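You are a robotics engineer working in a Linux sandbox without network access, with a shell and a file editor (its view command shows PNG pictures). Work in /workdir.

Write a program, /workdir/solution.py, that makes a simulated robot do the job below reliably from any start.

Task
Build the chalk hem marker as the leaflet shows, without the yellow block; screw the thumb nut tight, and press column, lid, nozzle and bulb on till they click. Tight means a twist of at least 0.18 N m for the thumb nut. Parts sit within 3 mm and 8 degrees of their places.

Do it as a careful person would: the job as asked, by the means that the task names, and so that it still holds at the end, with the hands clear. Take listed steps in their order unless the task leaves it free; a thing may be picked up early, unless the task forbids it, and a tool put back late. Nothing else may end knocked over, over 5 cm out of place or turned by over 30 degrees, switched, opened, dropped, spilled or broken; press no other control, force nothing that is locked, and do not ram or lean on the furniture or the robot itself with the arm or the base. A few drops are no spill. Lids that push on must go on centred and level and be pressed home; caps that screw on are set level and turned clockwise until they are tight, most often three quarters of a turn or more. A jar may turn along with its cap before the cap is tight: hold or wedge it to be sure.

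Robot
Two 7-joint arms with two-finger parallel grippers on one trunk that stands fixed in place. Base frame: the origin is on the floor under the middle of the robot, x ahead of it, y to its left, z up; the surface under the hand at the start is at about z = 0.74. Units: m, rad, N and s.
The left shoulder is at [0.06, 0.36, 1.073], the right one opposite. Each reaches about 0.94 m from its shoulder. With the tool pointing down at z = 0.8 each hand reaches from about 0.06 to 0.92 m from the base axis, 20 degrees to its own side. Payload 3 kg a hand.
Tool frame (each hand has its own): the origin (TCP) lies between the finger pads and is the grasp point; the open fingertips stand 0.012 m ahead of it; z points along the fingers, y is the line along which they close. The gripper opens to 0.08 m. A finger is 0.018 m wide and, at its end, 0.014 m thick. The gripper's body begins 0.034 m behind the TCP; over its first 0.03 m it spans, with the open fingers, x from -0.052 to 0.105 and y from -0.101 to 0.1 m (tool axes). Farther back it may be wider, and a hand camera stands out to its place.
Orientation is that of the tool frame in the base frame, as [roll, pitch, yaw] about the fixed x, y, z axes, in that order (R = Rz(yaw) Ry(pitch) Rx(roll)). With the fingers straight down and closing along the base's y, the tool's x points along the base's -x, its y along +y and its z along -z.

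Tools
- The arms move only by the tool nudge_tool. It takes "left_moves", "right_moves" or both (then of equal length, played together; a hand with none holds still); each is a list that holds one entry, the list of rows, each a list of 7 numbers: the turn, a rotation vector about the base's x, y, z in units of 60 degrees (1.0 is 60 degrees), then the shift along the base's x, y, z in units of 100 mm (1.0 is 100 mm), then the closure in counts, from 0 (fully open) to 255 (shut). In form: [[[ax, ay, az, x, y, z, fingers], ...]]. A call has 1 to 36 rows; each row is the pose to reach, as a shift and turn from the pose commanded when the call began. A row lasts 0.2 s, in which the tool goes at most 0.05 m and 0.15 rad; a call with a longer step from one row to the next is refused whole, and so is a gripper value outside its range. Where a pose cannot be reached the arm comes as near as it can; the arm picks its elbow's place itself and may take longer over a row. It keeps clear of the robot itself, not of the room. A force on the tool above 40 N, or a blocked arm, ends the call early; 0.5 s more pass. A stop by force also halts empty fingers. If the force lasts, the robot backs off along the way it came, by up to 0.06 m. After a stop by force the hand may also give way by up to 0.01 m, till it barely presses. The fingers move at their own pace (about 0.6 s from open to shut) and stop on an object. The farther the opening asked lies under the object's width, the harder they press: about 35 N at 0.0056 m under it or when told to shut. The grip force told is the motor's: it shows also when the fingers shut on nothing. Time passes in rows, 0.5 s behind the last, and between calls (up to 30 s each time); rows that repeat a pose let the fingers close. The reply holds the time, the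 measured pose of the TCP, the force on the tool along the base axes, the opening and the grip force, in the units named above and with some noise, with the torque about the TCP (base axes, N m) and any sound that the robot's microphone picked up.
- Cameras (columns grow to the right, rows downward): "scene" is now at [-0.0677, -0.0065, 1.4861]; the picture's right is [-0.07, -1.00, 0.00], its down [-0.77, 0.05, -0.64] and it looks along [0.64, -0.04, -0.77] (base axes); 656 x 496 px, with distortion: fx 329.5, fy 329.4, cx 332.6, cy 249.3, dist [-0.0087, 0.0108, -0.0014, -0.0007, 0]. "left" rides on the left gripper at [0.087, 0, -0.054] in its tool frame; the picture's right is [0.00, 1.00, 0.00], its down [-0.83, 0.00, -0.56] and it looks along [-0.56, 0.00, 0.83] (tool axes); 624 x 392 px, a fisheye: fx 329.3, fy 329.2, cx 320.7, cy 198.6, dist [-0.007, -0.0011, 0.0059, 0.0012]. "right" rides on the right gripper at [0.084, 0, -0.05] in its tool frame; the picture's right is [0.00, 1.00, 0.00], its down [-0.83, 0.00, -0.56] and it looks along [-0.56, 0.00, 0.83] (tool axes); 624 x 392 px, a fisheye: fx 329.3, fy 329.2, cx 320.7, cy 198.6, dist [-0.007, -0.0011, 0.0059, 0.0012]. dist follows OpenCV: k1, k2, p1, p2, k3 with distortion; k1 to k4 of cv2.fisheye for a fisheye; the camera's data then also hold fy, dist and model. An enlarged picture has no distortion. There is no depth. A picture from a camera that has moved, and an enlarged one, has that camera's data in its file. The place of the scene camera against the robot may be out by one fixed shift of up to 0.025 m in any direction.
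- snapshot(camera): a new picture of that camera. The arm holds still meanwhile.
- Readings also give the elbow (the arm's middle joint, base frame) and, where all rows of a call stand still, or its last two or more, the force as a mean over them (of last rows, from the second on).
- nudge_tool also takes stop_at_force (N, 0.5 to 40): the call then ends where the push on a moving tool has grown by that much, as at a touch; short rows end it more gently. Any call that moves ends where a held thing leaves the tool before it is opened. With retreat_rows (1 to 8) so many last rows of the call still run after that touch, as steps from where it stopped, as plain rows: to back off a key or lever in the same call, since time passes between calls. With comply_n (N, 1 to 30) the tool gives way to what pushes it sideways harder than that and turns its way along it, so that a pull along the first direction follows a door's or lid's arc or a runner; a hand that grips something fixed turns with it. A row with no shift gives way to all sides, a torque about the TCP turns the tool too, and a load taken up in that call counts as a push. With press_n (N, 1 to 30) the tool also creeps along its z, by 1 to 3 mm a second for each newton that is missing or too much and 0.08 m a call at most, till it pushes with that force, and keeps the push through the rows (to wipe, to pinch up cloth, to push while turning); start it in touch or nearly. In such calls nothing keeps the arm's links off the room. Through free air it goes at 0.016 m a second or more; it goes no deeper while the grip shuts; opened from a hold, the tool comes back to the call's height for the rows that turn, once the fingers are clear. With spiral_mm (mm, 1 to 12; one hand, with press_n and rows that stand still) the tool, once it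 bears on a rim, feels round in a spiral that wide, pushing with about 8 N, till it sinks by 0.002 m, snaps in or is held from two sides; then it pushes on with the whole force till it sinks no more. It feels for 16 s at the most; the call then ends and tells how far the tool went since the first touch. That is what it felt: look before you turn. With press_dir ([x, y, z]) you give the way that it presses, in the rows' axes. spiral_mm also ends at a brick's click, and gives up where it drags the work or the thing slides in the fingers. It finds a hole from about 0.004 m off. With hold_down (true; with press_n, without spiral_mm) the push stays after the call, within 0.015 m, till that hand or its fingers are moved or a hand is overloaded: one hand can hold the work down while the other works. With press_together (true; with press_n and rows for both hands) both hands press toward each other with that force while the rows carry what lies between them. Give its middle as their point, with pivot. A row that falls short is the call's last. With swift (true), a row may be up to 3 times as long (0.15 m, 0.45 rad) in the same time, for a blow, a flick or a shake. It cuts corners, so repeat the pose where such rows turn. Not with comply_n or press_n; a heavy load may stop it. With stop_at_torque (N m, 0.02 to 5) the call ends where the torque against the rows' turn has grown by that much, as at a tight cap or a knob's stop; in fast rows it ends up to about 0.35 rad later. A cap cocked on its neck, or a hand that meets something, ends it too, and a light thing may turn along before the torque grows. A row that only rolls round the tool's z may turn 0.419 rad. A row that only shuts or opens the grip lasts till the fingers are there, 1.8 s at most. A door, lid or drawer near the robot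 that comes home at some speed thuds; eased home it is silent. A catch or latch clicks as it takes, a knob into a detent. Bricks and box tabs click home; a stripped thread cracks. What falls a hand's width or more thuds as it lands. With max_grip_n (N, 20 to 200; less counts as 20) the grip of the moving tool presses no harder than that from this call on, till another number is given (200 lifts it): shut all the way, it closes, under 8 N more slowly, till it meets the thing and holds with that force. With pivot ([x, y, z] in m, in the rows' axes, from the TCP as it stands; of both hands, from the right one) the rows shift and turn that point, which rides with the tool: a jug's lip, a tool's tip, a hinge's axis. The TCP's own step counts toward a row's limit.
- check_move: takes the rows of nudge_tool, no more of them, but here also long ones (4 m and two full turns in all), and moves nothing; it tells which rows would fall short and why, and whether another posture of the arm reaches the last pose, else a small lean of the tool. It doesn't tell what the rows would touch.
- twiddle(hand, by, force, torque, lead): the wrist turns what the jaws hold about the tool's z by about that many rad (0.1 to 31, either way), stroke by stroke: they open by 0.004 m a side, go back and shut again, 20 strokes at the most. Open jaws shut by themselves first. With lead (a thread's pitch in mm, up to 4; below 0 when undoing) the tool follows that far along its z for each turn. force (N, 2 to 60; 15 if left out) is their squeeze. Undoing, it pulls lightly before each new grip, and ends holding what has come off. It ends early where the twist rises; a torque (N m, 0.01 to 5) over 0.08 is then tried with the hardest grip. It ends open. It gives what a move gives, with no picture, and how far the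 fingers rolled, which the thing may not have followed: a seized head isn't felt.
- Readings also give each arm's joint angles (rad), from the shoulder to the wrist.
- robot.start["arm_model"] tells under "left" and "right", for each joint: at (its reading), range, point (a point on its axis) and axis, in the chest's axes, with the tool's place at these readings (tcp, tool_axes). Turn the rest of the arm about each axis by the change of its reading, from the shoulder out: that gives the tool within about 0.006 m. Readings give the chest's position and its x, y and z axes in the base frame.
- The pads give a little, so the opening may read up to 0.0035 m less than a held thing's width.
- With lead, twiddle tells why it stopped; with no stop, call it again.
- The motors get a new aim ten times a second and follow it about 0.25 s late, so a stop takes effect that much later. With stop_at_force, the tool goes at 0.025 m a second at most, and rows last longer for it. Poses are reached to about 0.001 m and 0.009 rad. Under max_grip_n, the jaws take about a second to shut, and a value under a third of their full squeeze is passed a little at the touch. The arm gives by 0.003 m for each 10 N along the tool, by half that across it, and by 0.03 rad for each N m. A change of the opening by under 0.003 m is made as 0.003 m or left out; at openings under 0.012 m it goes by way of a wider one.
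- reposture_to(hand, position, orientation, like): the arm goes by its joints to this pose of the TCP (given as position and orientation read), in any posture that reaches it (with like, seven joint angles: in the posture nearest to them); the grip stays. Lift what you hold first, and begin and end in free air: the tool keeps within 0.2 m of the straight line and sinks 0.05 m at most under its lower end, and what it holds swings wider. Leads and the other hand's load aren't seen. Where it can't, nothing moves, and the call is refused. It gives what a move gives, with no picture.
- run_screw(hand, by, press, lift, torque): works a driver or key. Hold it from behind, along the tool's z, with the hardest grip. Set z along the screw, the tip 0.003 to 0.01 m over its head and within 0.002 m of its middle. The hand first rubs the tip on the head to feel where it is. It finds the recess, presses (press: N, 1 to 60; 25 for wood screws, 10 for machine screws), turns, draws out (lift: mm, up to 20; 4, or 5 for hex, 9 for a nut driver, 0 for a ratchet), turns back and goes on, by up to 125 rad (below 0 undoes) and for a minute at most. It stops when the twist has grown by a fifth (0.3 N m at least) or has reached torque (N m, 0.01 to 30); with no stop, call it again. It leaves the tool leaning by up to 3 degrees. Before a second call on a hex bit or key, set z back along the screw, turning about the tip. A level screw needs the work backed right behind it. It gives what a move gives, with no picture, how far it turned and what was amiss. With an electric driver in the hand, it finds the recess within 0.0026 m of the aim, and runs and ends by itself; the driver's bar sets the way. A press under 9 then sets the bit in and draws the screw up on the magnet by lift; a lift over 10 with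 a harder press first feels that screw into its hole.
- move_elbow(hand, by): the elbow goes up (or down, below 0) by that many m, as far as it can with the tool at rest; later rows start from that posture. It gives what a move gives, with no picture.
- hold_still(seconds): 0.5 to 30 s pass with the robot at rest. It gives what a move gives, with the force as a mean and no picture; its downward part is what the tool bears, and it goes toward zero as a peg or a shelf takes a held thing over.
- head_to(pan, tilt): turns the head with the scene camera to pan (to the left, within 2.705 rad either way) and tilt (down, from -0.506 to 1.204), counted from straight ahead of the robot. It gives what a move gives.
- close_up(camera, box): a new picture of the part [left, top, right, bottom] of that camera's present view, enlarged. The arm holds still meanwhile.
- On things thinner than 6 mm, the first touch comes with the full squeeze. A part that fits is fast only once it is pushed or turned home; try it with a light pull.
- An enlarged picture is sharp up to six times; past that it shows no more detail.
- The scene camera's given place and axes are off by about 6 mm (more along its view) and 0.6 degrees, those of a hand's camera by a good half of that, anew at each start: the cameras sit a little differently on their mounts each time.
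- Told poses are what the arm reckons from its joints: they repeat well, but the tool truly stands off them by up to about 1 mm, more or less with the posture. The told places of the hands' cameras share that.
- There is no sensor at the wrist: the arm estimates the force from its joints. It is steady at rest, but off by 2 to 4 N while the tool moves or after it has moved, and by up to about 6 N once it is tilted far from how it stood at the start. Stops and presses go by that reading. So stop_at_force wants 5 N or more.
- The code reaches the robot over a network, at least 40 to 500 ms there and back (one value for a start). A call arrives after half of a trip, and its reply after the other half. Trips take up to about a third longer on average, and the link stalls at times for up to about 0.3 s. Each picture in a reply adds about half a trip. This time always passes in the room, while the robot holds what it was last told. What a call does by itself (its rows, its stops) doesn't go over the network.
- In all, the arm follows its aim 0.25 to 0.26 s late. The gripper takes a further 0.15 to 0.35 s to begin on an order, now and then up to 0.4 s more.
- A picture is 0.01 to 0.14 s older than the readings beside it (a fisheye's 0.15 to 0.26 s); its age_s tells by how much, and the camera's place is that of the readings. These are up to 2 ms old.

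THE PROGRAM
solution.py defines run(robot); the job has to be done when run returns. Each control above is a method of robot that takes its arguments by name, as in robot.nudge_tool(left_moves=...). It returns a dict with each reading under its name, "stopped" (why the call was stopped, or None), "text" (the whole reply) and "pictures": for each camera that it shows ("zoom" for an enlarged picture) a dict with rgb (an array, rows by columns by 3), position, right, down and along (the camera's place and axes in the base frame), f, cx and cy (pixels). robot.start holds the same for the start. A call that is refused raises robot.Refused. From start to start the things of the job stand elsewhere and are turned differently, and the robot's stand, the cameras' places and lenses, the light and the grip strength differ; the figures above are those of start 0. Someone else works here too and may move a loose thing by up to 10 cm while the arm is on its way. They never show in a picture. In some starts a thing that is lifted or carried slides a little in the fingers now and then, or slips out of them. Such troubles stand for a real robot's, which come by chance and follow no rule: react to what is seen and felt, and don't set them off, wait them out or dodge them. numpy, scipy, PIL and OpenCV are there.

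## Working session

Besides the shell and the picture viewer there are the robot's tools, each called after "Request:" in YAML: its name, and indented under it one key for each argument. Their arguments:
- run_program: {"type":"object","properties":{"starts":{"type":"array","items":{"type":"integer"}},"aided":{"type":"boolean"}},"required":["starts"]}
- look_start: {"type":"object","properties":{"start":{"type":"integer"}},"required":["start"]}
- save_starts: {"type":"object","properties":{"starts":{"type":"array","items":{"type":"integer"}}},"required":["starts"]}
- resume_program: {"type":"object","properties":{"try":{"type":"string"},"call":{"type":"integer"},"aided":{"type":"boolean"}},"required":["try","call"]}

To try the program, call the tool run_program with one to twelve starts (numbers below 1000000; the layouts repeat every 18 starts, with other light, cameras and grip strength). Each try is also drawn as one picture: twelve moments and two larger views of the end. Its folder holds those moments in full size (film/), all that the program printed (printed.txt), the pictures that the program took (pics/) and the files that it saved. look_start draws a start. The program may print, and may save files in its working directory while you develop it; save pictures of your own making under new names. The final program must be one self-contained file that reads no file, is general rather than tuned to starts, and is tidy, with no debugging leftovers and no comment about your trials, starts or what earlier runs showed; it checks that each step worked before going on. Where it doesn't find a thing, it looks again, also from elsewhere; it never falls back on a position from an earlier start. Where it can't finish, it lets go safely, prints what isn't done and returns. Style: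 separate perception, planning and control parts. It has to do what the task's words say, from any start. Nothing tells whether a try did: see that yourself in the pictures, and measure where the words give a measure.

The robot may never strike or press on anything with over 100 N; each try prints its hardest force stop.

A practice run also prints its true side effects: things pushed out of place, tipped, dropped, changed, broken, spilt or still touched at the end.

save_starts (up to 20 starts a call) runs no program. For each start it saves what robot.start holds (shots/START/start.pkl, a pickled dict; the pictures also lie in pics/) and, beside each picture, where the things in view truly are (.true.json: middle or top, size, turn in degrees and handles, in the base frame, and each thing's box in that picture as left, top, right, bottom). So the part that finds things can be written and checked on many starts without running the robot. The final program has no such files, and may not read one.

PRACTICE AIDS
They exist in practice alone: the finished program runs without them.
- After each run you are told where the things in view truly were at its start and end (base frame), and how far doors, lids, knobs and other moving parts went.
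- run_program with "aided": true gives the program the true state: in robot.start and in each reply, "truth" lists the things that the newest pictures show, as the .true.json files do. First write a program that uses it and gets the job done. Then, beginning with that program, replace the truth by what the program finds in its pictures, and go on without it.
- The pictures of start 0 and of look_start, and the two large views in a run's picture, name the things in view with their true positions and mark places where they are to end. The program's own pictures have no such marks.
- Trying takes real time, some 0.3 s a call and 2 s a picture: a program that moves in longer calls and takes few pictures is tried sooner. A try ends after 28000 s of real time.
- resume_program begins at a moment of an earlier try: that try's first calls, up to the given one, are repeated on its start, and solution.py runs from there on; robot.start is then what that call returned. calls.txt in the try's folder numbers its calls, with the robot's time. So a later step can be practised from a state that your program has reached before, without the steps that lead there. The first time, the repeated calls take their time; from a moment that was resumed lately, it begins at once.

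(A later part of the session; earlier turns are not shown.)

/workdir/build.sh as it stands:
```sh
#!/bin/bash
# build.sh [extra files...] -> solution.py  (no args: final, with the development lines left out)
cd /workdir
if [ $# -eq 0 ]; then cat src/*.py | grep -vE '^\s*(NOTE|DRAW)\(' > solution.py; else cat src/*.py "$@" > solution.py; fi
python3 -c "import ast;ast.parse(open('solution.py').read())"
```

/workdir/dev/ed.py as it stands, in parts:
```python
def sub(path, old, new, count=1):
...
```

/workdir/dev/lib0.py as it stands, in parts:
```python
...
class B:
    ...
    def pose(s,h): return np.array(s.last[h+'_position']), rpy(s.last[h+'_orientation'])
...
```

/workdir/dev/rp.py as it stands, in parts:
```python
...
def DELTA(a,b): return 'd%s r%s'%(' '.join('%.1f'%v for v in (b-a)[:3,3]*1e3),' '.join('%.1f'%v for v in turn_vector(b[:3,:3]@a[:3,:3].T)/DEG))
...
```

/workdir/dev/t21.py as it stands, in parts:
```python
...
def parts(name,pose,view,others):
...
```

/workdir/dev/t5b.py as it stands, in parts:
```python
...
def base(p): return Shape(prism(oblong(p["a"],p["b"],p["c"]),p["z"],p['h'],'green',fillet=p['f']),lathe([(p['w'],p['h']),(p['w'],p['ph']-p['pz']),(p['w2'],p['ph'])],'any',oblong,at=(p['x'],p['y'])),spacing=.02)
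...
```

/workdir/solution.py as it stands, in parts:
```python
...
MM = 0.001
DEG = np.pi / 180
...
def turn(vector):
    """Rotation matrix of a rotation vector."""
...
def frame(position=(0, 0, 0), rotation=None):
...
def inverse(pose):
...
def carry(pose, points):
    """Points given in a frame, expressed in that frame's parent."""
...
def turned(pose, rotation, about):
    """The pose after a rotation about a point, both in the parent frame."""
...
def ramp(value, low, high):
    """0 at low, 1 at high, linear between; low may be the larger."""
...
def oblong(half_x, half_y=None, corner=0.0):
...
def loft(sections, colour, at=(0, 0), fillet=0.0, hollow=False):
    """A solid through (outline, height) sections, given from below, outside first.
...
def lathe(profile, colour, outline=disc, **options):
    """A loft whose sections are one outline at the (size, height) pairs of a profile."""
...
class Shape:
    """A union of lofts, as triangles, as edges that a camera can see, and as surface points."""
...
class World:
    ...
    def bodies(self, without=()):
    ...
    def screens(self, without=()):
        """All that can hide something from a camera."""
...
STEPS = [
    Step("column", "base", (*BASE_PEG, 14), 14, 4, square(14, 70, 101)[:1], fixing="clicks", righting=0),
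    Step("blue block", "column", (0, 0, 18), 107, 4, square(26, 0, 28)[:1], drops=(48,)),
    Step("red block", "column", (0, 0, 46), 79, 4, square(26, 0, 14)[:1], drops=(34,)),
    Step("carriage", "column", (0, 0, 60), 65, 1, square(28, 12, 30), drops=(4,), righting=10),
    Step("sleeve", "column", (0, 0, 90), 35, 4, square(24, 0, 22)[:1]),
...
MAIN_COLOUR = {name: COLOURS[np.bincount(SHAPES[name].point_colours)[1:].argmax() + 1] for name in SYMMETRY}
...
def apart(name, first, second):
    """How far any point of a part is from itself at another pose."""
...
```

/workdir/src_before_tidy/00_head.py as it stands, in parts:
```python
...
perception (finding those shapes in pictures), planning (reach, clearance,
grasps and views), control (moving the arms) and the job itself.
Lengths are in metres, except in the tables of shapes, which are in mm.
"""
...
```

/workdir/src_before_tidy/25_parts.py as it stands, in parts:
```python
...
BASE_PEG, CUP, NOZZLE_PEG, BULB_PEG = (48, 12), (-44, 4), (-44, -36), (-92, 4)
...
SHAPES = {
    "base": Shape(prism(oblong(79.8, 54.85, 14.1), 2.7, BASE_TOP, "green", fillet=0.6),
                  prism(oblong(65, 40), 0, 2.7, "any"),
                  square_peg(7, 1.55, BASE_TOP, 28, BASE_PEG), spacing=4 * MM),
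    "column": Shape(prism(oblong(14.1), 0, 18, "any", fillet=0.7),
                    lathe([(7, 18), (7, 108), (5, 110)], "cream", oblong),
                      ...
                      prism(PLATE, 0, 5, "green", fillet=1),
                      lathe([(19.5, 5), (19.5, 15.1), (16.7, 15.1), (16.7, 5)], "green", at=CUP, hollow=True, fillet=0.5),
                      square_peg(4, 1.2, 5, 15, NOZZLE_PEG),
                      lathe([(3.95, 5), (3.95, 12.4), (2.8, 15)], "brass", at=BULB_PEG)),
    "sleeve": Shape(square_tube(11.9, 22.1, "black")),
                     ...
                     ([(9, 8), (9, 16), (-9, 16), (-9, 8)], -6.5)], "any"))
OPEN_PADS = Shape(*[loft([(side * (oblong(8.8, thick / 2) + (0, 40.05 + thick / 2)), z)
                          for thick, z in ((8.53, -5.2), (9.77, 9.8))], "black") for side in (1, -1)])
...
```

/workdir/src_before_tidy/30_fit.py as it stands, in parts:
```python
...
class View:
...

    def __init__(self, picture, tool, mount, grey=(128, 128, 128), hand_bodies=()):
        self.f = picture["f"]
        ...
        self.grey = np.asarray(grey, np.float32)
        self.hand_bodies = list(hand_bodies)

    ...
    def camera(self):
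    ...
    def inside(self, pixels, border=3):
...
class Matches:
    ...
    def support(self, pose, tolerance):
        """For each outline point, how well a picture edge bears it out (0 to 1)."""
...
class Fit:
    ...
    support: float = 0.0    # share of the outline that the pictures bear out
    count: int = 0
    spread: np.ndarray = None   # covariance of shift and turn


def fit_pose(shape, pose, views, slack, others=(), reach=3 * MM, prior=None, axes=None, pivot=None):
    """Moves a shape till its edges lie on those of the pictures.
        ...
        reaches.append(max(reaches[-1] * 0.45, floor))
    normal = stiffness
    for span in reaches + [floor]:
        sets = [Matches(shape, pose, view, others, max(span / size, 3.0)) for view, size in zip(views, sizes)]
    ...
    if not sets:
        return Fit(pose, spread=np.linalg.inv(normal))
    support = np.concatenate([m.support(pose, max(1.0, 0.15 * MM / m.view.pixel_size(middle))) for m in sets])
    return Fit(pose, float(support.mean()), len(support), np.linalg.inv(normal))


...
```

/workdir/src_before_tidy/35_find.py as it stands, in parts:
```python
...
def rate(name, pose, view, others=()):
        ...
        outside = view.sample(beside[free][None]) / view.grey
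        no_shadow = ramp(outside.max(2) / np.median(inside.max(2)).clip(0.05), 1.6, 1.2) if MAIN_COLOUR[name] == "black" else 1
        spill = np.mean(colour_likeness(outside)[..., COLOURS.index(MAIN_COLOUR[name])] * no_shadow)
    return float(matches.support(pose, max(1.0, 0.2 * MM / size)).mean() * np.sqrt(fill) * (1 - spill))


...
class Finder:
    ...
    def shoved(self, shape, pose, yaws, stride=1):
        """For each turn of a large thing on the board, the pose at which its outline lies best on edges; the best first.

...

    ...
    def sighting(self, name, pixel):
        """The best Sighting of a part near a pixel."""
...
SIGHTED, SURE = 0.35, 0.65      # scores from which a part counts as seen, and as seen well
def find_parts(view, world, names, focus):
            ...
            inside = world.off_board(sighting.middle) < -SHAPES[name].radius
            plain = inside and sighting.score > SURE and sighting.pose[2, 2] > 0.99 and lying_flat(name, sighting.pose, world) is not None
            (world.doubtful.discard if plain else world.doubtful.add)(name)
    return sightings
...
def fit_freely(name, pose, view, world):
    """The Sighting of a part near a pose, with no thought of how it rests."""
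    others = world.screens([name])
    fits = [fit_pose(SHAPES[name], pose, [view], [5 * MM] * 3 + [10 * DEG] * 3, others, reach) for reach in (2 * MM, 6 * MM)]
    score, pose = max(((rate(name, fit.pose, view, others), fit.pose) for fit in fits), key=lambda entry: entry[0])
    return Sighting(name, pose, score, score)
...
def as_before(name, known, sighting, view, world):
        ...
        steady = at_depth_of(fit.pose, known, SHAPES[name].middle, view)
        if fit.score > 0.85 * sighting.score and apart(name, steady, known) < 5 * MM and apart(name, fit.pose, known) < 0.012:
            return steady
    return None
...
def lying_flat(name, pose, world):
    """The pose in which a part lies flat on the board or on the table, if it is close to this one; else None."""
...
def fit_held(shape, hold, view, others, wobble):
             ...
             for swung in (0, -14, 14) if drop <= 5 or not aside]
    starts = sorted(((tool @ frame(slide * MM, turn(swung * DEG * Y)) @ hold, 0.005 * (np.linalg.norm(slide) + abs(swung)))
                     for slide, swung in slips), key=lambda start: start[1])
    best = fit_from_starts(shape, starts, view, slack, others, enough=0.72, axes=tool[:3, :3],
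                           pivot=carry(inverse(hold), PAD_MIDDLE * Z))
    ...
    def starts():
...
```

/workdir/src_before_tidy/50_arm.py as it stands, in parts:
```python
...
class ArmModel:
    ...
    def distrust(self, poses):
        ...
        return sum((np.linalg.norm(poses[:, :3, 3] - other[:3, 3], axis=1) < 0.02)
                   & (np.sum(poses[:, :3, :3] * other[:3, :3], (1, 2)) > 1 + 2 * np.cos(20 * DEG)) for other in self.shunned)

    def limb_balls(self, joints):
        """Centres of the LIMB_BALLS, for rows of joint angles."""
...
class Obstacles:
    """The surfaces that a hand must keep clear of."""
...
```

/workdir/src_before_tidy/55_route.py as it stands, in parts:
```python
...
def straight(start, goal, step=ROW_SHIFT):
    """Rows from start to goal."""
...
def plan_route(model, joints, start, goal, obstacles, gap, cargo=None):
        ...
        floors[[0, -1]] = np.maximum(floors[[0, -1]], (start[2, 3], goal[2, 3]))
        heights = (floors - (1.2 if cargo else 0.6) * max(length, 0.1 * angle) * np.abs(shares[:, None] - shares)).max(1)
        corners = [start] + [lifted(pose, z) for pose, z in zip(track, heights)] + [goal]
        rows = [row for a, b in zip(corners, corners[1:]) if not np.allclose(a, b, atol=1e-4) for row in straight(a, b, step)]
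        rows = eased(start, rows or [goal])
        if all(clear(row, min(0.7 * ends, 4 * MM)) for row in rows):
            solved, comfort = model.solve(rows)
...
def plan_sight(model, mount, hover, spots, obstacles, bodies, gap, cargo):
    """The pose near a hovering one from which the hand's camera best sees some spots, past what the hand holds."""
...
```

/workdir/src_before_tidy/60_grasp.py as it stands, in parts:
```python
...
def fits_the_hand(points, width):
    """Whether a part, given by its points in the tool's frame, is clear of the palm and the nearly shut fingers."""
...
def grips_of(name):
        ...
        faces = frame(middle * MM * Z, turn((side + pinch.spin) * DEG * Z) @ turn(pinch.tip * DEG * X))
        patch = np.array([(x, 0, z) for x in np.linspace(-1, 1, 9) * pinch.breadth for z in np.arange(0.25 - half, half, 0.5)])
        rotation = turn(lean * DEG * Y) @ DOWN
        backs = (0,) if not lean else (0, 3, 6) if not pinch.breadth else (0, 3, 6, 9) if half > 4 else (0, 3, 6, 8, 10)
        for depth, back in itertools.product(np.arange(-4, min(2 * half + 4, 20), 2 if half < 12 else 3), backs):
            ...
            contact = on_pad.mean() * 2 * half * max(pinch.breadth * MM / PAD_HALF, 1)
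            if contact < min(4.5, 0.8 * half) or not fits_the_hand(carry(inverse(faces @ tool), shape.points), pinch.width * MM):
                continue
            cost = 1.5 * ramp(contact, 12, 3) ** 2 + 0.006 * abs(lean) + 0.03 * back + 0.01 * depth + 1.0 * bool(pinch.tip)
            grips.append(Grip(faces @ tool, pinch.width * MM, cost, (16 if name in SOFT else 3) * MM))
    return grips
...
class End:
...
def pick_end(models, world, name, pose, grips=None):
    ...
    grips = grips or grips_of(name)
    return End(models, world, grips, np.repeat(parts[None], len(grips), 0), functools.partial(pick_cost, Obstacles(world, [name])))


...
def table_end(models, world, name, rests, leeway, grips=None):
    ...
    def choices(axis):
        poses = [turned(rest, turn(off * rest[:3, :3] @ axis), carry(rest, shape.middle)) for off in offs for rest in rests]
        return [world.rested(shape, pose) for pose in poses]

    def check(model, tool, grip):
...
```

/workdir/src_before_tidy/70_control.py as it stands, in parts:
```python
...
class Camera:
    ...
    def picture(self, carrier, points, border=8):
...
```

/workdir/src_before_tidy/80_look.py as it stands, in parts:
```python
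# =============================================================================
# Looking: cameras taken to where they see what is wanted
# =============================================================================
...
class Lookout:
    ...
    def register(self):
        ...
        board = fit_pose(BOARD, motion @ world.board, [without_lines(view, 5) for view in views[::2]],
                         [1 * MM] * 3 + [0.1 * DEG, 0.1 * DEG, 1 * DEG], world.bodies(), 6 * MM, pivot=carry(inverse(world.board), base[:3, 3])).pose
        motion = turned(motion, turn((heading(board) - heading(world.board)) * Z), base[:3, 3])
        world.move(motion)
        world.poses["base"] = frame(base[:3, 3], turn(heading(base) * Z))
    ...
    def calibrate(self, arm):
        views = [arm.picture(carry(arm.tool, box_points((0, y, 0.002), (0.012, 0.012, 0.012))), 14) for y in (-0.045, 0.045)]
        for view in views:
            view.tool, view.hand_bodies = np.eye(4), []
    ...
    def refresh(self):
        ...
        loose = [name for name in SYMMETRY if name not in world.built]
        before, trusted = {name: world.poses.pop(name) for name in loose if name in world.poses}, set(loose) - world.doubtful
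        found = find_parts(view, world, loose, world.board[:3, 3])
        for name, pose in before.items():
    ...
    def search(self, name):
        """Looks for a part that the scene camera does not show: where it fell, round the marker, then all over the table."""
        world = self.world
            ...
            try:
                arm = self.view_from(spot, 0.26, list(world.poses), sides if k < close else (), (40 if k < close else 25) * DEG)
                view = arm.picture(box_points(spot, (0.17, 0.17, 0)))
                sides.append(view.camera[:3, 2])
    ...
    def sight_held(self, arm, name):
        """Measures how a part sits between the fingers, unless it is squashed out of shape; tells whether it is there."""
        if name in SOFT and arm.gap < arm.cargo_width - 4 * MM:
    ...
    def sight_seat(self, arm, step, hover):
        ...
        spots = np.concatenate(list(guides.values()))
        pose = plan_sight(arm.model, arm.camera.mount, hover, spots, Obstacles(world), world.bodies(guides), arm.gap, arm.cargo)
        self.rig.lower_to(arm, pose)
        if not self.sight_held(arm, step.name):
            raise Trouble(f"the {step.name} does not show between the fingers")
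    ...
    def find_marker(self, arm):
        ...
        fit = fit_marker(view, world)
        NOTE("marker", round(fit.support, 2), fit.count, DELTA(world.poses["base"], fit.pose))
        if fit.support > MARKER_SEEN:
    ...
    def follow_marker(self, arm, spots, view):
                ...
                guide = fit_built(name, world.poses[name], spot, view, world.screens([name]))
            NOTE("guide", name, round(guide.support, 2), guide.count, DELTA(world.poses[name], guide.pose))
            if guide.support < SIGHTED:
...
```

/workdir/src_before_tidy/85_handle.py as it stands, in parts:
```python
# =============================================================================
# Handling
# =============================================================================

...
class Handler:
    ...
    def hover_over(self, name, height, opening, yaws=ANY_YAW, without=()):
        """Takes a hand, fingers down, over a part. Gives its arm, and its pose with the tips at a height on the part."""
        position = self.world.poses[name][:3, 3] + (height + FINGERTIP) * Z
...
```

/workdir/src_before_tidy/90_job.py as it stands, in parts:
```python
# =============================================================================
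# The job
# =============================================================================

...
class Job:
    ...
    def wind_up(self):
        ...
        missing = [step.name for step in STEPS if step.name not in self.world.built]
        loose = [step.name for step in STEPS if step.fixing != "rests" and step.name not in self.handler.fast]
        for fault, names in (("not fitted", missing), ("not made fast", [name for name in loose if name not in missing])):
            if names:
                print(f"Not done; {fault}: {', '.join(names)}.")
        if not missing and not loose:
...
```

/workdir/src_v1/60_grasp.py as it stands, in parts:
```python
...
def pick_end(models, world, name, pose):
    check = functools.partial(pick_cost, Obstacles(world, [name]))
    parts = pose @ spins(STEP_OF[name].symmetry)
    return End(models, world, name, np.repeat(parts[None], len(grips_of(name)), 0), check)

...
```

```bash
cd /workdir; python3 - <<'E'
import sys; sys.path.insert(0,'dev')
from ed import *
sub('25_parts.py','''                      lathe([(19.5, 5), (19.5, 15.1), (16.7, 15.1), (16.7, 5)], "green", at=CUP, hollow=True, fillet=0.5),
''','''                      lathe([(19.5, 5), (19.5, 15.1), (16.7, 15.1), (16.7, 5)], "green",
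                            at=CUP, hollow=True, fillet=0.5),
''')
sub('35_find.py','''        no_shadow = ramp(outside.max(2) / np.median(inside.max(2)).clip(0.05), 1.6, 1.2) if MAIN_COLOUR[name] == "black" else 1
''','''        brighter = outside.max(2) / np.median(inside.max(2)).clip(0.05)
        no_shadow = ramp(brighter, 1.6, 1.2) if MAIN_COLOUR[name] == "black" else 1
''')
sub('35_find.py','''For each turn of a large thing on the board, the pose at which its outline lies best on edges; the best first.''',
 '''For each turn of a large thing on the board, the pose at which its outline lies best on edges, best first.''')
sub('35_find.py','''            plain = inside and sighting.score > SURE and sighting.pose[2, 2] > 0.99 and lying_flat(name, sighting.pose, world) is not None
''','''            plain = (inside and sighting.score > SURE and sighting.pose[2, 2] > 0.99
                     and lying_flat(name, sighting.pose, world) is not None)
''')
sub('35_find.py','''    others = world.screens([name])
    fits = [fit_pose(SHAPES[name], pose, [view], [5 * MM] * 3 + [10 * DEG] * 3, others, reach) for reach in (2 * MM, 6 * MM)]
''','''    others, slack = world.screens([name]), [5 * MM] * 3 + [10 * DEG] * 3
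    fits = [fit_pose(SHAPES[name], pose, [view], slack, others, reach) for reach in (2 * MM, 6 * MM)]
''')
sub('35_find.py','''        if fit.score > 0.85 * sighting.score and apart(name, steady, known) < 5 * MM and apart(name, fit.pose, known) < 0.012:
''','''        close = apart(name, steady, known) < 5 * MM and apart(name, fit.pose, known) < 0.012
        if close and fit.score > 0.85 * sighting.score:
''')
sub('35_find.py','''    starts = sorted(((tool @ frame(slide * MM, turn(swung * DEG * Y)) @ hold, 0.005 * (np.linalg.norm(slide) + abs(swung)))
                     for slide, swung in slips), key=lambda start: start[1])
''','''    starts = [(tool @ frame(slide * MM, turn(swung * DEG * Y)) @ hold, 0.005 * (np.linalg.norm(slide) + abs(swung)))
              for slide, swung in slips]
    starts.sort(key=lambda start: start[1])
''')
sub('50_arm.py','''                   & (np.sum(poses[:, :3, :3] * other[:3, :3], (1, 2)) > 1 + 2 * np.cos(20 * DEG)) for other in self.shunned)
''','''                   & (np.sum(poses[:, :3, :3] * other[:3, :3], (1, 2)) > 1 + 2 * np.cos(20 * DEG))
                   for other in self.shunned)
''')
sub('55_route.py','''        heights = (floors - (1.2 if cargo else 0.6) * max(length, 0.1 * angle) * np.abs(shares[:, None] - shares)).max(1)
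''','''        slope = (1.2 if cargo else 0.6) * max(length, 0.1 * angle)
        heights = (floors - slope * np.abs(shares[:, None] - shares)).max(1)
''')
sub('55_route.py','''        rows = [row for a, b in zip(corners, corners[1:]) if not np.allclose(a, b, atol=1e-4) for row in straight(a, b, step)]
''','''        rows = [row for a, b in zip(corners, corners[1:]) if not np.allclose(a, b, atol=1e-4)
                for row in straight(a, b, step)]
''')
sub('60_grasp.py','''        patch = np.array([(x, 0, z) for x in np.linspace(-1, 1, 9) * pinch.breadth for z in np.arange(0.25 - half, half, 0.5)])
''','''        patch = np.array([(x, 0, z) for x in np.linspace(-1, 1, 9) * pinch.breadth
                          for z in np.arange(0.25 - half, half, 0.5)])
''')
sub('60_grasp.py','''            if contact < min(4.5, 0.8 * half) or not fits_the_hand(carry(inverse(faces @ tool), shape.points), pinch.width * MM):
                continue
            cost = 1.5 * ramp(contact, 12, 3) ** 2 + 0.006 * abs(lean) + 0.03 * back + 0.01 * depth + 1.0 * bool(pinch.tip)
''','''            if contact < min(4.5, 0.8 * half):
                continue
            if not fits_the_hand(carry(inverse(faces @ tool), shape.points), pinch.width * MM):
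                continue
            cost = 1.5 * ramp(contact, 12, 3) ** 2 + 0.006 * abs(lean) + 0.03 * back + 0.01 * depth + bool(pinch.tip)
''')
sub('60_grasp.py','''    return End(models, world, grips, np.repeat(parts[None], len(grips), 0), functools.partial(pick_cost, Obstacles(world, [name])))
''','''    check = functools.partial(pick_cost, Obstacles(world, [name]))
    return End(models, world, grips, np.repeat(parts[None], len(grips), 0), check)
''')
sub('60_grasp.py','''        poses = [turned(rest, turn(off * rest[:3, :3] @ axis), carry(rest, shape.middle)) for off in offs for rest in rests]
''','''        poses = [turned(rest, turn(off * rest[:3, :3] @ axis), carry(rest, shape.middle))
                 for off in offs for rest in rests]
''')
sub('80_look.py','''                         [1 * MM] * 3 + [0.1 * DEG, 0.1 * DEG, 1 * DEG], world.bodies(), 6 * MM, pivot=carry(inverse(world.board), base[:3, 3])).pose
''','''                         [1 * MM] * 3 + [0.1 * DEG, 0.1 * DEG, 1 * DEG], world.bodies(), 6 * MM,
                         pivot=carry(inverse(world.board), base[:3, 3])).pose
''')
sub('80_look.py','''        views = [arm.picture(carry(arm.tool, box_points((0, y, 0.002), (0.012, 0.012, 0.012))), 14) for y in (-0.045, 0.045)]
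''','''        pads = [box_points((0, y, 0.002), (0.012, 0.012, 0.012)) for y in (-0.045, 0.045)]
        views = [arm.picture(carry(arm.tool, pad), 14) for pad in pads]
''')
sub('80_look.py','''        before, trusted = {name: world.poses.pop(name) for name in loose if name in world.poses}, set(loose) - world.doubtful
''','''        before = {name: world.poses.pop(name) for name in loose if name in world.poses}
        trusted = set(loose) - world.doubtful
''')
sub('80_look.py','''Looks for a part that the scene camera does not show: where it fell, round the marker, then all over the table.''',
'''Looks for a part that the scene camera does not show: where it fell, round the marker, then all over.''')
sub('80_look.py','''                arm = self.view_from(spot, 0.26, list(world.poses), sides if k < close else (), (40 if k < close else 25) * DEG)
''','''                avoid, slant = (sides, 40 * DEG) if k < close else ((), 25 * DEG)
                arm = self.view_from(spot, 0.26, list(world.poses), avoid, slant)
''')
sub('80_look.py','''Measures how a part sits between the fingers, unless it is squashed out of shape; tells whether it is there.''',
'''Measures how a part sits between the fingers, unless it is squashed; tells whether it is there.''')
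sub('80_look.py','''        pose = plan_sight(arm.model, arm.camera.mount, hover, spots, Obstacles(world), world.bodies(guides), arm.gap, arm.cargo)
''','''        pose = plan_sight(arm.model, arm.camera.mount, hover, spots, Obstacles(world), world.bodies(guides),
                          arm.gap, arm.cargo)
''')
sub('85_handle.py','''Takes a hand, fingers down, over a part. Gives its arm, and its pose with the tips at a height on the part.''',
'''Takes a hand, fingers down, over a part. Gives its arm, and its pose with the tips at a height on it.''')
sub('90_job.py','''        loose = [step.name for step in STEPS if step.fixing != "rests" and step.name not in self.handler.fast]
        for fault, names in (("not fitted", missing), ("not made fast", [name for name in loose if name not in missing])):
''','''        loose = [step.name for step in STEPS
                 if step.fixing != "rests" and step.name not in self.handler.fast and step.name not in missing]
        for fault, names in (("not fitted", missing), ("not made fast", loose)):
''')
# unused fields
sub('30_fit.py','''    count: int = 0
    spread: np.ndarray = None   # covariance of shift and turn
''','')
sub('30_fit.py','Fit(pose, spread=np.linalg.inv(normal))','Fit(pose)')
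sub('30_fit.py','Fit(pose, float(support.mean()), len(support), np.linalg.inv(normal))','Fit(pose, float(support.mean()))')
sub('30_fit.py','''    normal = stiffness
    for span''','''    for span''')
sub('30_fit.py','grey=(128, 128, 128), hand_bodies=()):','grey):')
sub('30_fit.py','self.hand_bodies = list(hand_bodies)','self.hand_bodies = []')
sub('80_look.py','round(fit.support, 2), fit.count, DELTA(world','round(fit.support, 2), 0, DELTA(world')
sub('80_look.py','guide.count','0')
sub('80_look.py','fit.count','0')
sub('25_parts.py','''OPEN_PADS = Shape(*[loft([(side * (oblong(8.8, thick / 2) + (0, 40.05 + thick / 2)), z)''','''OPEN_PADS = Shape(*[loft([(side * (oblong(8.8, thick / 2) + (0, 40.05 + thick / 2)), z)''')
E
./build.sh; awk 'length>120{print FILENAME":"FNR": "length": "$0}' solution.py; grep -n "def mosaic" -A22 solution.py; cat src/70_control.py
```

```text
755:def mosaic(views):
756-    """One View of all that the first one shows, with the detail of the others (same camera pose)."""
757-    whole = copy.copy(views[0])
758-    scale = np.mean([view.f for view in views[1:]]) / whole.f
759-    whole.f, whole.centre, whole.size = whole.f * scale, whole.centre * scale, (whole.size * scale).astype(int)
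760-    total, weights = 0, 0
761-    for k, view in enumerate(views):
762-        zoom = whole.f / view.f
763-        warp = np.c_[np.eye(2) * zoom, whole.centre - view.centre * zoom]
764-        inner = np.zeros(view.image.shape[:2], np.uint8)
765-        inner[2:-2, 2:-2] = 1
766-        weight = np.minimum(cv2.distanceTransform(inner, cv2.DIST_L1, 3), 20)
767-        weight = cv2.warpAffine(weight, warp, tuple(whole.size))[..., None] if k else 0.02
768-        total = total + weight * cv2.warpAffine(view.image, warp, tuple(whole.size), borderMode=cv2.BORDER_REPLICATE)
769-        weights = weights + weight
770-    whole.image = total / weights
771-    return whole
772-
773-
774-def without_lines(view, width):
775-    """The view without light lines thinner than so many pixels, such as the board's grid."""
776-    plain = copy.copy(view)
777-    plain.image = cv2.morphologyEx(view.image, cv2.MORPH_OPEN, np.ones((width, width)))
# =============================================================================
# Control
# =============================================================================

CALL_ROWS, CALL_TURN = 36, 2.6      # the most that one call takes
SETTLE = 4                          # rows of rest before a picture
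TOUCH = 8                           # the force (N) that counts as meeting something
LIGHT, FIRM, HARD = 20, 40, 200     # limits (N) to the grip
SLIP = "left the tool"              # how a stop is told when the fingers have lost their hold


class Trouble(Exception):
    """A step did not go as planned; the message says how."""


def camera_pose(picture):
    axes = np.array([picture["right"], picture["down"], picture["along"]], float).T
    return frame(picture["position"], Rotation.from_matrix(axes).as_matrix())


class Link:
    """The robot, with its latest readings."""

    def __init__(self, robot):
        self.robot, self.readings = robot, robot.start
        self.clicked = False    # whether a click was heard since this was last cleared

    def call(self, name, **arguments):
        try:
            reply = getattr(self.robot, name)(**arguments)
        except self.robot.Refused as refusal:
            raise Trouble(f"{name} was refused: {refusal}") from refusal
        if "left_position" in reply:
            self.readings = reply
        self.clicked |= any(word in str(reply.get("heard")) for word in ("snap", "click"))
        return reply


class Camera:
    """Takes enlarged pictures; told is its nominal mount, and mount the calibrated one."""

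    def __init__(self, link, name, told):
        self.link, self.name = link, name
        self.lens = link.robot.start["pictures"][name]
        self.told = self.mount = told
        self.grey = np.full(3, 128.0)

    def pixels(self, local):
        """Where points in the camera's frame fall in its whole picture, near enough to aim by."""
        off_axis = np.linalg.norm(local[:, :2], axis=1, keepdims=True)
        angle = np.arctan2(off_axis, local[:, 2:])
        radius = angle if self.lens.get("model") == "fisheye" else np.tan(np.minimum(angle, 1.4))
        return self.lens["f"] * radius * local[:, :2] / np.maximum(off_axis, 1e-9) + (self.lens["cx"], self.lens["cy"])

    def picture(self, carrier, points, border=8):
        """A View that shows the points; carrier is the pose of what the camera rides on."""
        size = np.array(self.lens["rgb"].shape[1::-1])
        pixels = np.clip(self.pixels(carry(inverse(carrier @ self.mount), points)), 0, size)
        half = np.maximum(np.ptp(pixels, axis=0) / 2 + border, size.max() / 13)
        middle = np.clip((pixels.min(0) + pixels.max(0)) / 2, 20, size - 20)
        box = np.r_[np.maximum(middle - half, 0), np.minimum(middle + half, size)]
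        picture = self.link.call("close_up", camera=self.name, box=[int(round(v)) for v in box])["pictures"]["zoom"]
        return View(picture, camera_pose(picture) @ inverse(self.told), self.mount, self.grey)


class Arm:
    """One arm with its hand and the hand's camera."""

    def __init__(self, link, hand):
        self.link, self.hand = link, hand
        start = link.robot.start
        self.model = ArmModel(start["arm_model"][hand], np.array(start["chest position"]))
        self.camera = Camera(link, hand, inverse(self.tool) @ camera_pose(start["pictures"][hand]))
        self.aim = self.tool        # the pose last commanded
        self.opening = self.gap     # the opening last commanded
        self.cargo = None           # the shape of what it holds, and that part's pose in the tool's frame
        self.cargo_width = 0.0      # how wide that part is between the pads, unless they squash it
        self.lost_at = None         # where a part last slipped out
        self.parking = frame((0.64, np.sign(self.model.shoulder[1]) * 0.46, 1.03), DOWN)

    def reading(self, name):
        return self.link.readings[f"{self.hand}_{name}"]

    @property
    def tool(self):
        return frame(self.reading("position"), Rotation.from_euler("xyz", self.reading("orientation")).as_matrix())

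    @property
    def gap(self):
        return self.reading("finger_gap")

    @property
    def gripping(self):
        return self.gap > 3 * MM and self.reading("finger_force") > 2

    @property
    def joints(self):
        return np.array(self.reading("joint angles"))

    @property
    def parked(self):
        return np.linalg.norm((self.tool - self.parking)[:3, 3]) < 0.03

    def rows(self, poses):
        closure = int(round(255 * (1 - np.clip(self.opening / OPEN, 0, 1))))
        return [[*(turn_vector(pose[:3, :3] @ self.aim[:3, :3].T) / (60 * DEG)).round(5).tolist(),
                 *((pose[:3, 3] - self.aim[:3, 3]) / 0.1).round(5).tolist(), closure] for pose in poses]

    def follow(self, poses, settle=0, **options):
        """Runs through the poses, then rests for settle rows; gives the last reply."""
        poses = list(poses) + [poses[-1]] * settle
        while poses:
            turns = [np.linalg.norm(turn_vector(pose[:3, :3] @ self.aim[:3, :3].T)) for pose in poses[:CALL_ROWS]]
            count = next((k for k, angle in enumerate(turns) if angle > CALL_TURN), len(turns))
            batch, poses = poses[:count], poses[count:]
            reply = self.link.call("nudge_tool", **{f"{self.hand}_moves": [self.rows(batch)]}, **options)
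            cut_short = reply["stopped"] or not self.near(batch[-1])
            self.aim = self.tool if cut_short else batch[-1]
            if self.cargo and (not self.gripping or SLIP in (reply["stopped"] or "")):
                self.cargo, self.lost_at = None, self.tool[:3, 3]
                raise Trouble(f"the part slipped out of the {self.hand} hand")
            if cut_short:
                break
        return reply

    def glide(self, goal, step=0.015, settle=0):
        """Goes straight to a pose through free air."""
        if self.follow(straight(self.aim, goal, step), settle)["stopped"]:
            raise Trouble(f"the {self.hand} hand was stopped on its way")

    def near(self, pose, shift=0.012, angle=0.07):
        tool = self.tool
        return (np.linalg.norm(tool[:3, 3] - pose[:3, 3]) < shift
                and np.linalg.norm(turn_vector(tool[:3, :3] @ pose[:3, :3].T)) < angle)

    def creep(self, goal, force, step=4 * MM, settle=1):
        """Goes slowly toward a pose; tells whether it met something on the way."""
        return bool(self.follow(straight(self.aim, goal, step), settle, stop_at_force=force)["stopped"])

    def bear_down(self, feel):
        """Pushes gently straight down; if it is to feel, also round in a spiral for the way in."""
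        self.follow([self.aim] * 5, press_n=10, press_dir=[0, 0, -1], **({"spiral_mm": 4} if feel else {}))
        self.aim = self.tool

    def trim(self, pose):
        """Goes to a pose close by, and takes out what the arm falls short of it."""
        self.glide(pose, 0.01, SETTLE)
        error = (pose - self.tool)[:3, 3]
        if np.linalg.norm(error) > 0.8 * MM:
            self.follow([shifted(self.aim, error)], SETTLE)
            self.aim = pose

    def raise_elbow(self):
        """Brings the elbow, which wanders as the arm moves, back up to where the plans have it."""
        planned, real = self.model.forward(np.array([self.model.solve(self.aim)[0][0], self.joints]))[1][:, 3]
        if np.linalg.norm(planned - real) > 0.05 and planned[2] > real[2] + 5 * MM:
            self.link.call("move_elbow", hand=self.hand, by=round(planned[2] - real[2] + 0.01, 3))

    def roll(self, angle):
        """Turns the tool about its own z, as long as the fingers keep what hold they have."""
        angles = np.linspace(0, angle, int(abs(angle) / 0.4) + 2)[1:]
        stop = self.follow([self.aim @ frame(rotation=turn(a * Z)) for a in angles])["stopped"]
        if stop and SLIP not in stop:
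            raise Trouble(f"the {self.hand} hand was stopped in its turn")

    def wind_back(self, stroke):
        """Turns the tool to where it has room for a clockwise stroke."""
        model = self.model
        self.roll(model.roll_sign * (model.roll_range.mean() - self.joints[6]) - stroke / 2)
        self.raise_elbow()

    def set_fingers(self, opening, squeeze=HARD):
        self.opening = opening
        self.follow([self.aim], settle=1, max_grip_n=squeeze)

    def picture(self, points, border=8, of_cargo=False):
        view = self.camera.picture(self.tool, points, border)
        view.hand_bodies = hand_bodies(view.tool, self.gap)
        if self.cargo and not of_cargo:
            view.hand_bodies.append((self.cargo[0], view.tool @ self.cargo[1]))
        return view


class Rig:
    """Both arms, moved one at a time and clear of all that is known of the table."""

    def __init__(self, robot):
        self.link = Link(robot)
        self.arms = {hand: Arm(self.link, hand) for hand in HANDS}
        self.models = {hand: arm.model for hand, arm in self.arms.items()}
        self.scene = Camera(self.link, "scene", camera_pose(robot.start["pictures"]["scene"]))
        self.world = World(frame((0.6, 0, BOARD_TOP)))

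    def turn_head(self, pan, tilt):
        self.link.call("head_to", pan=pan, tilt=tilt)
        picture = self.link.call("snapshot", camera="scene")["pictures"]["scene"]
        self.scene = Camera(self.link, "scene", camera_pose(picture))

    def arm_for(self, point):
        """The arm that is out already if the point is near the middle, else the one on its side."""
        busy = [arm for arm in self.arms.values() if not arm.parked and abs(point[1]) < 0.1]
        return busy[0] if busy else self.arms["left" if point[1] > 0 else "right"]

    def go(self, arm, goal):
        """Takes a hand to a pose and lets it come to rest there; the other hand is parked first."""
        self.park(but=arm)
        self.travel(arm, goal, SETTLE)

    def lower_to(self, arm, goal):
        """Like go; the last stretch is made slowly and from above, as a held part may have slid down."""
        self.park(but=arm)
        self.travel(arm, shifted(goal, 0.018 * Z), 2, 3 * MM)
        arm.creep(goal, TOUCH, settle=SETTLE)

    def park(self, but=None):
        for arm in self.arms.values():
            if arm is not but and not arm.parked:
                self.travel(arm, arm.parking, 1, 0.03)

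    def travel(self, arm, goal, settle, tolerance=1.5 * MM):
        for _ in range(3):
            arm.raise_elbow()
            rows = plan_route(arm.model, arm.joints, arm.aim, goal, Obstacles(self.world), arm.gap, arm.cargo)
            if rows is None and not (arm.parked or goal is arm.parking):
                self.travel(arm, arm.parking, 1, 0.03)
                continue
            if rows is None:
                break
            if arm.follow(rows, settle)["stopped"]:
                raise Trouble(f"the {arm.hand} hand was stopped on its way")
            if arm.near(goal, tolerance, max(7 * tolerance, 0.02)):
                arm.raise_elbow()
                return
            arm.aim, tolerance = arm.tool, tolerance + 1 * MM
        arm.model.shunned.append(goal)
        raise Trouble(f"the {arm.hand} hand finds no way to where it is needed")
```

```bash
cd /workdir; python3 - <<'E'
import sys; sys.path.insert(0,'dev')
from ed import *
sub('00_head.py','''grasps and views), control (moving the arms) and the job itself.
''','''routes, views and grips), control (moving the arms) and the job itself
(looking, handling, and the order of the work).
''')
sub('80_look.py','# Looking: cameras taken','# The job: looking, with cameras taken')
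sub('85_handle.py','# Handling\n','# The job: handling\n')
sub('90_job.py','# The job\n','# The job: the order of the work\n')
E
./build.sh; python3 dev/undefined.py; awk 'length>120' solution.py | wc -l; grep -n "NOTE\|DRAW\|DELTA\|EXTRA\|open(\|pickle\|truth" solution.py; cp solution.py final_v1.py
```

```text
unused ['run', 'side']
unused methods ['run']
unknown attrs []
0
336:    def in_the_open(self, points):
1467:        above = self.world.in_the_open(carry(pose, box_corners(boxes))).min()
1486:        return (np.minimum(nearest, self.world.in_the_open(balls)) - LIMB_BALLS[:, 2]).min()
1734:        costs[index[world.in_the_open(corners).min(1) < margin]] = np.inf
```

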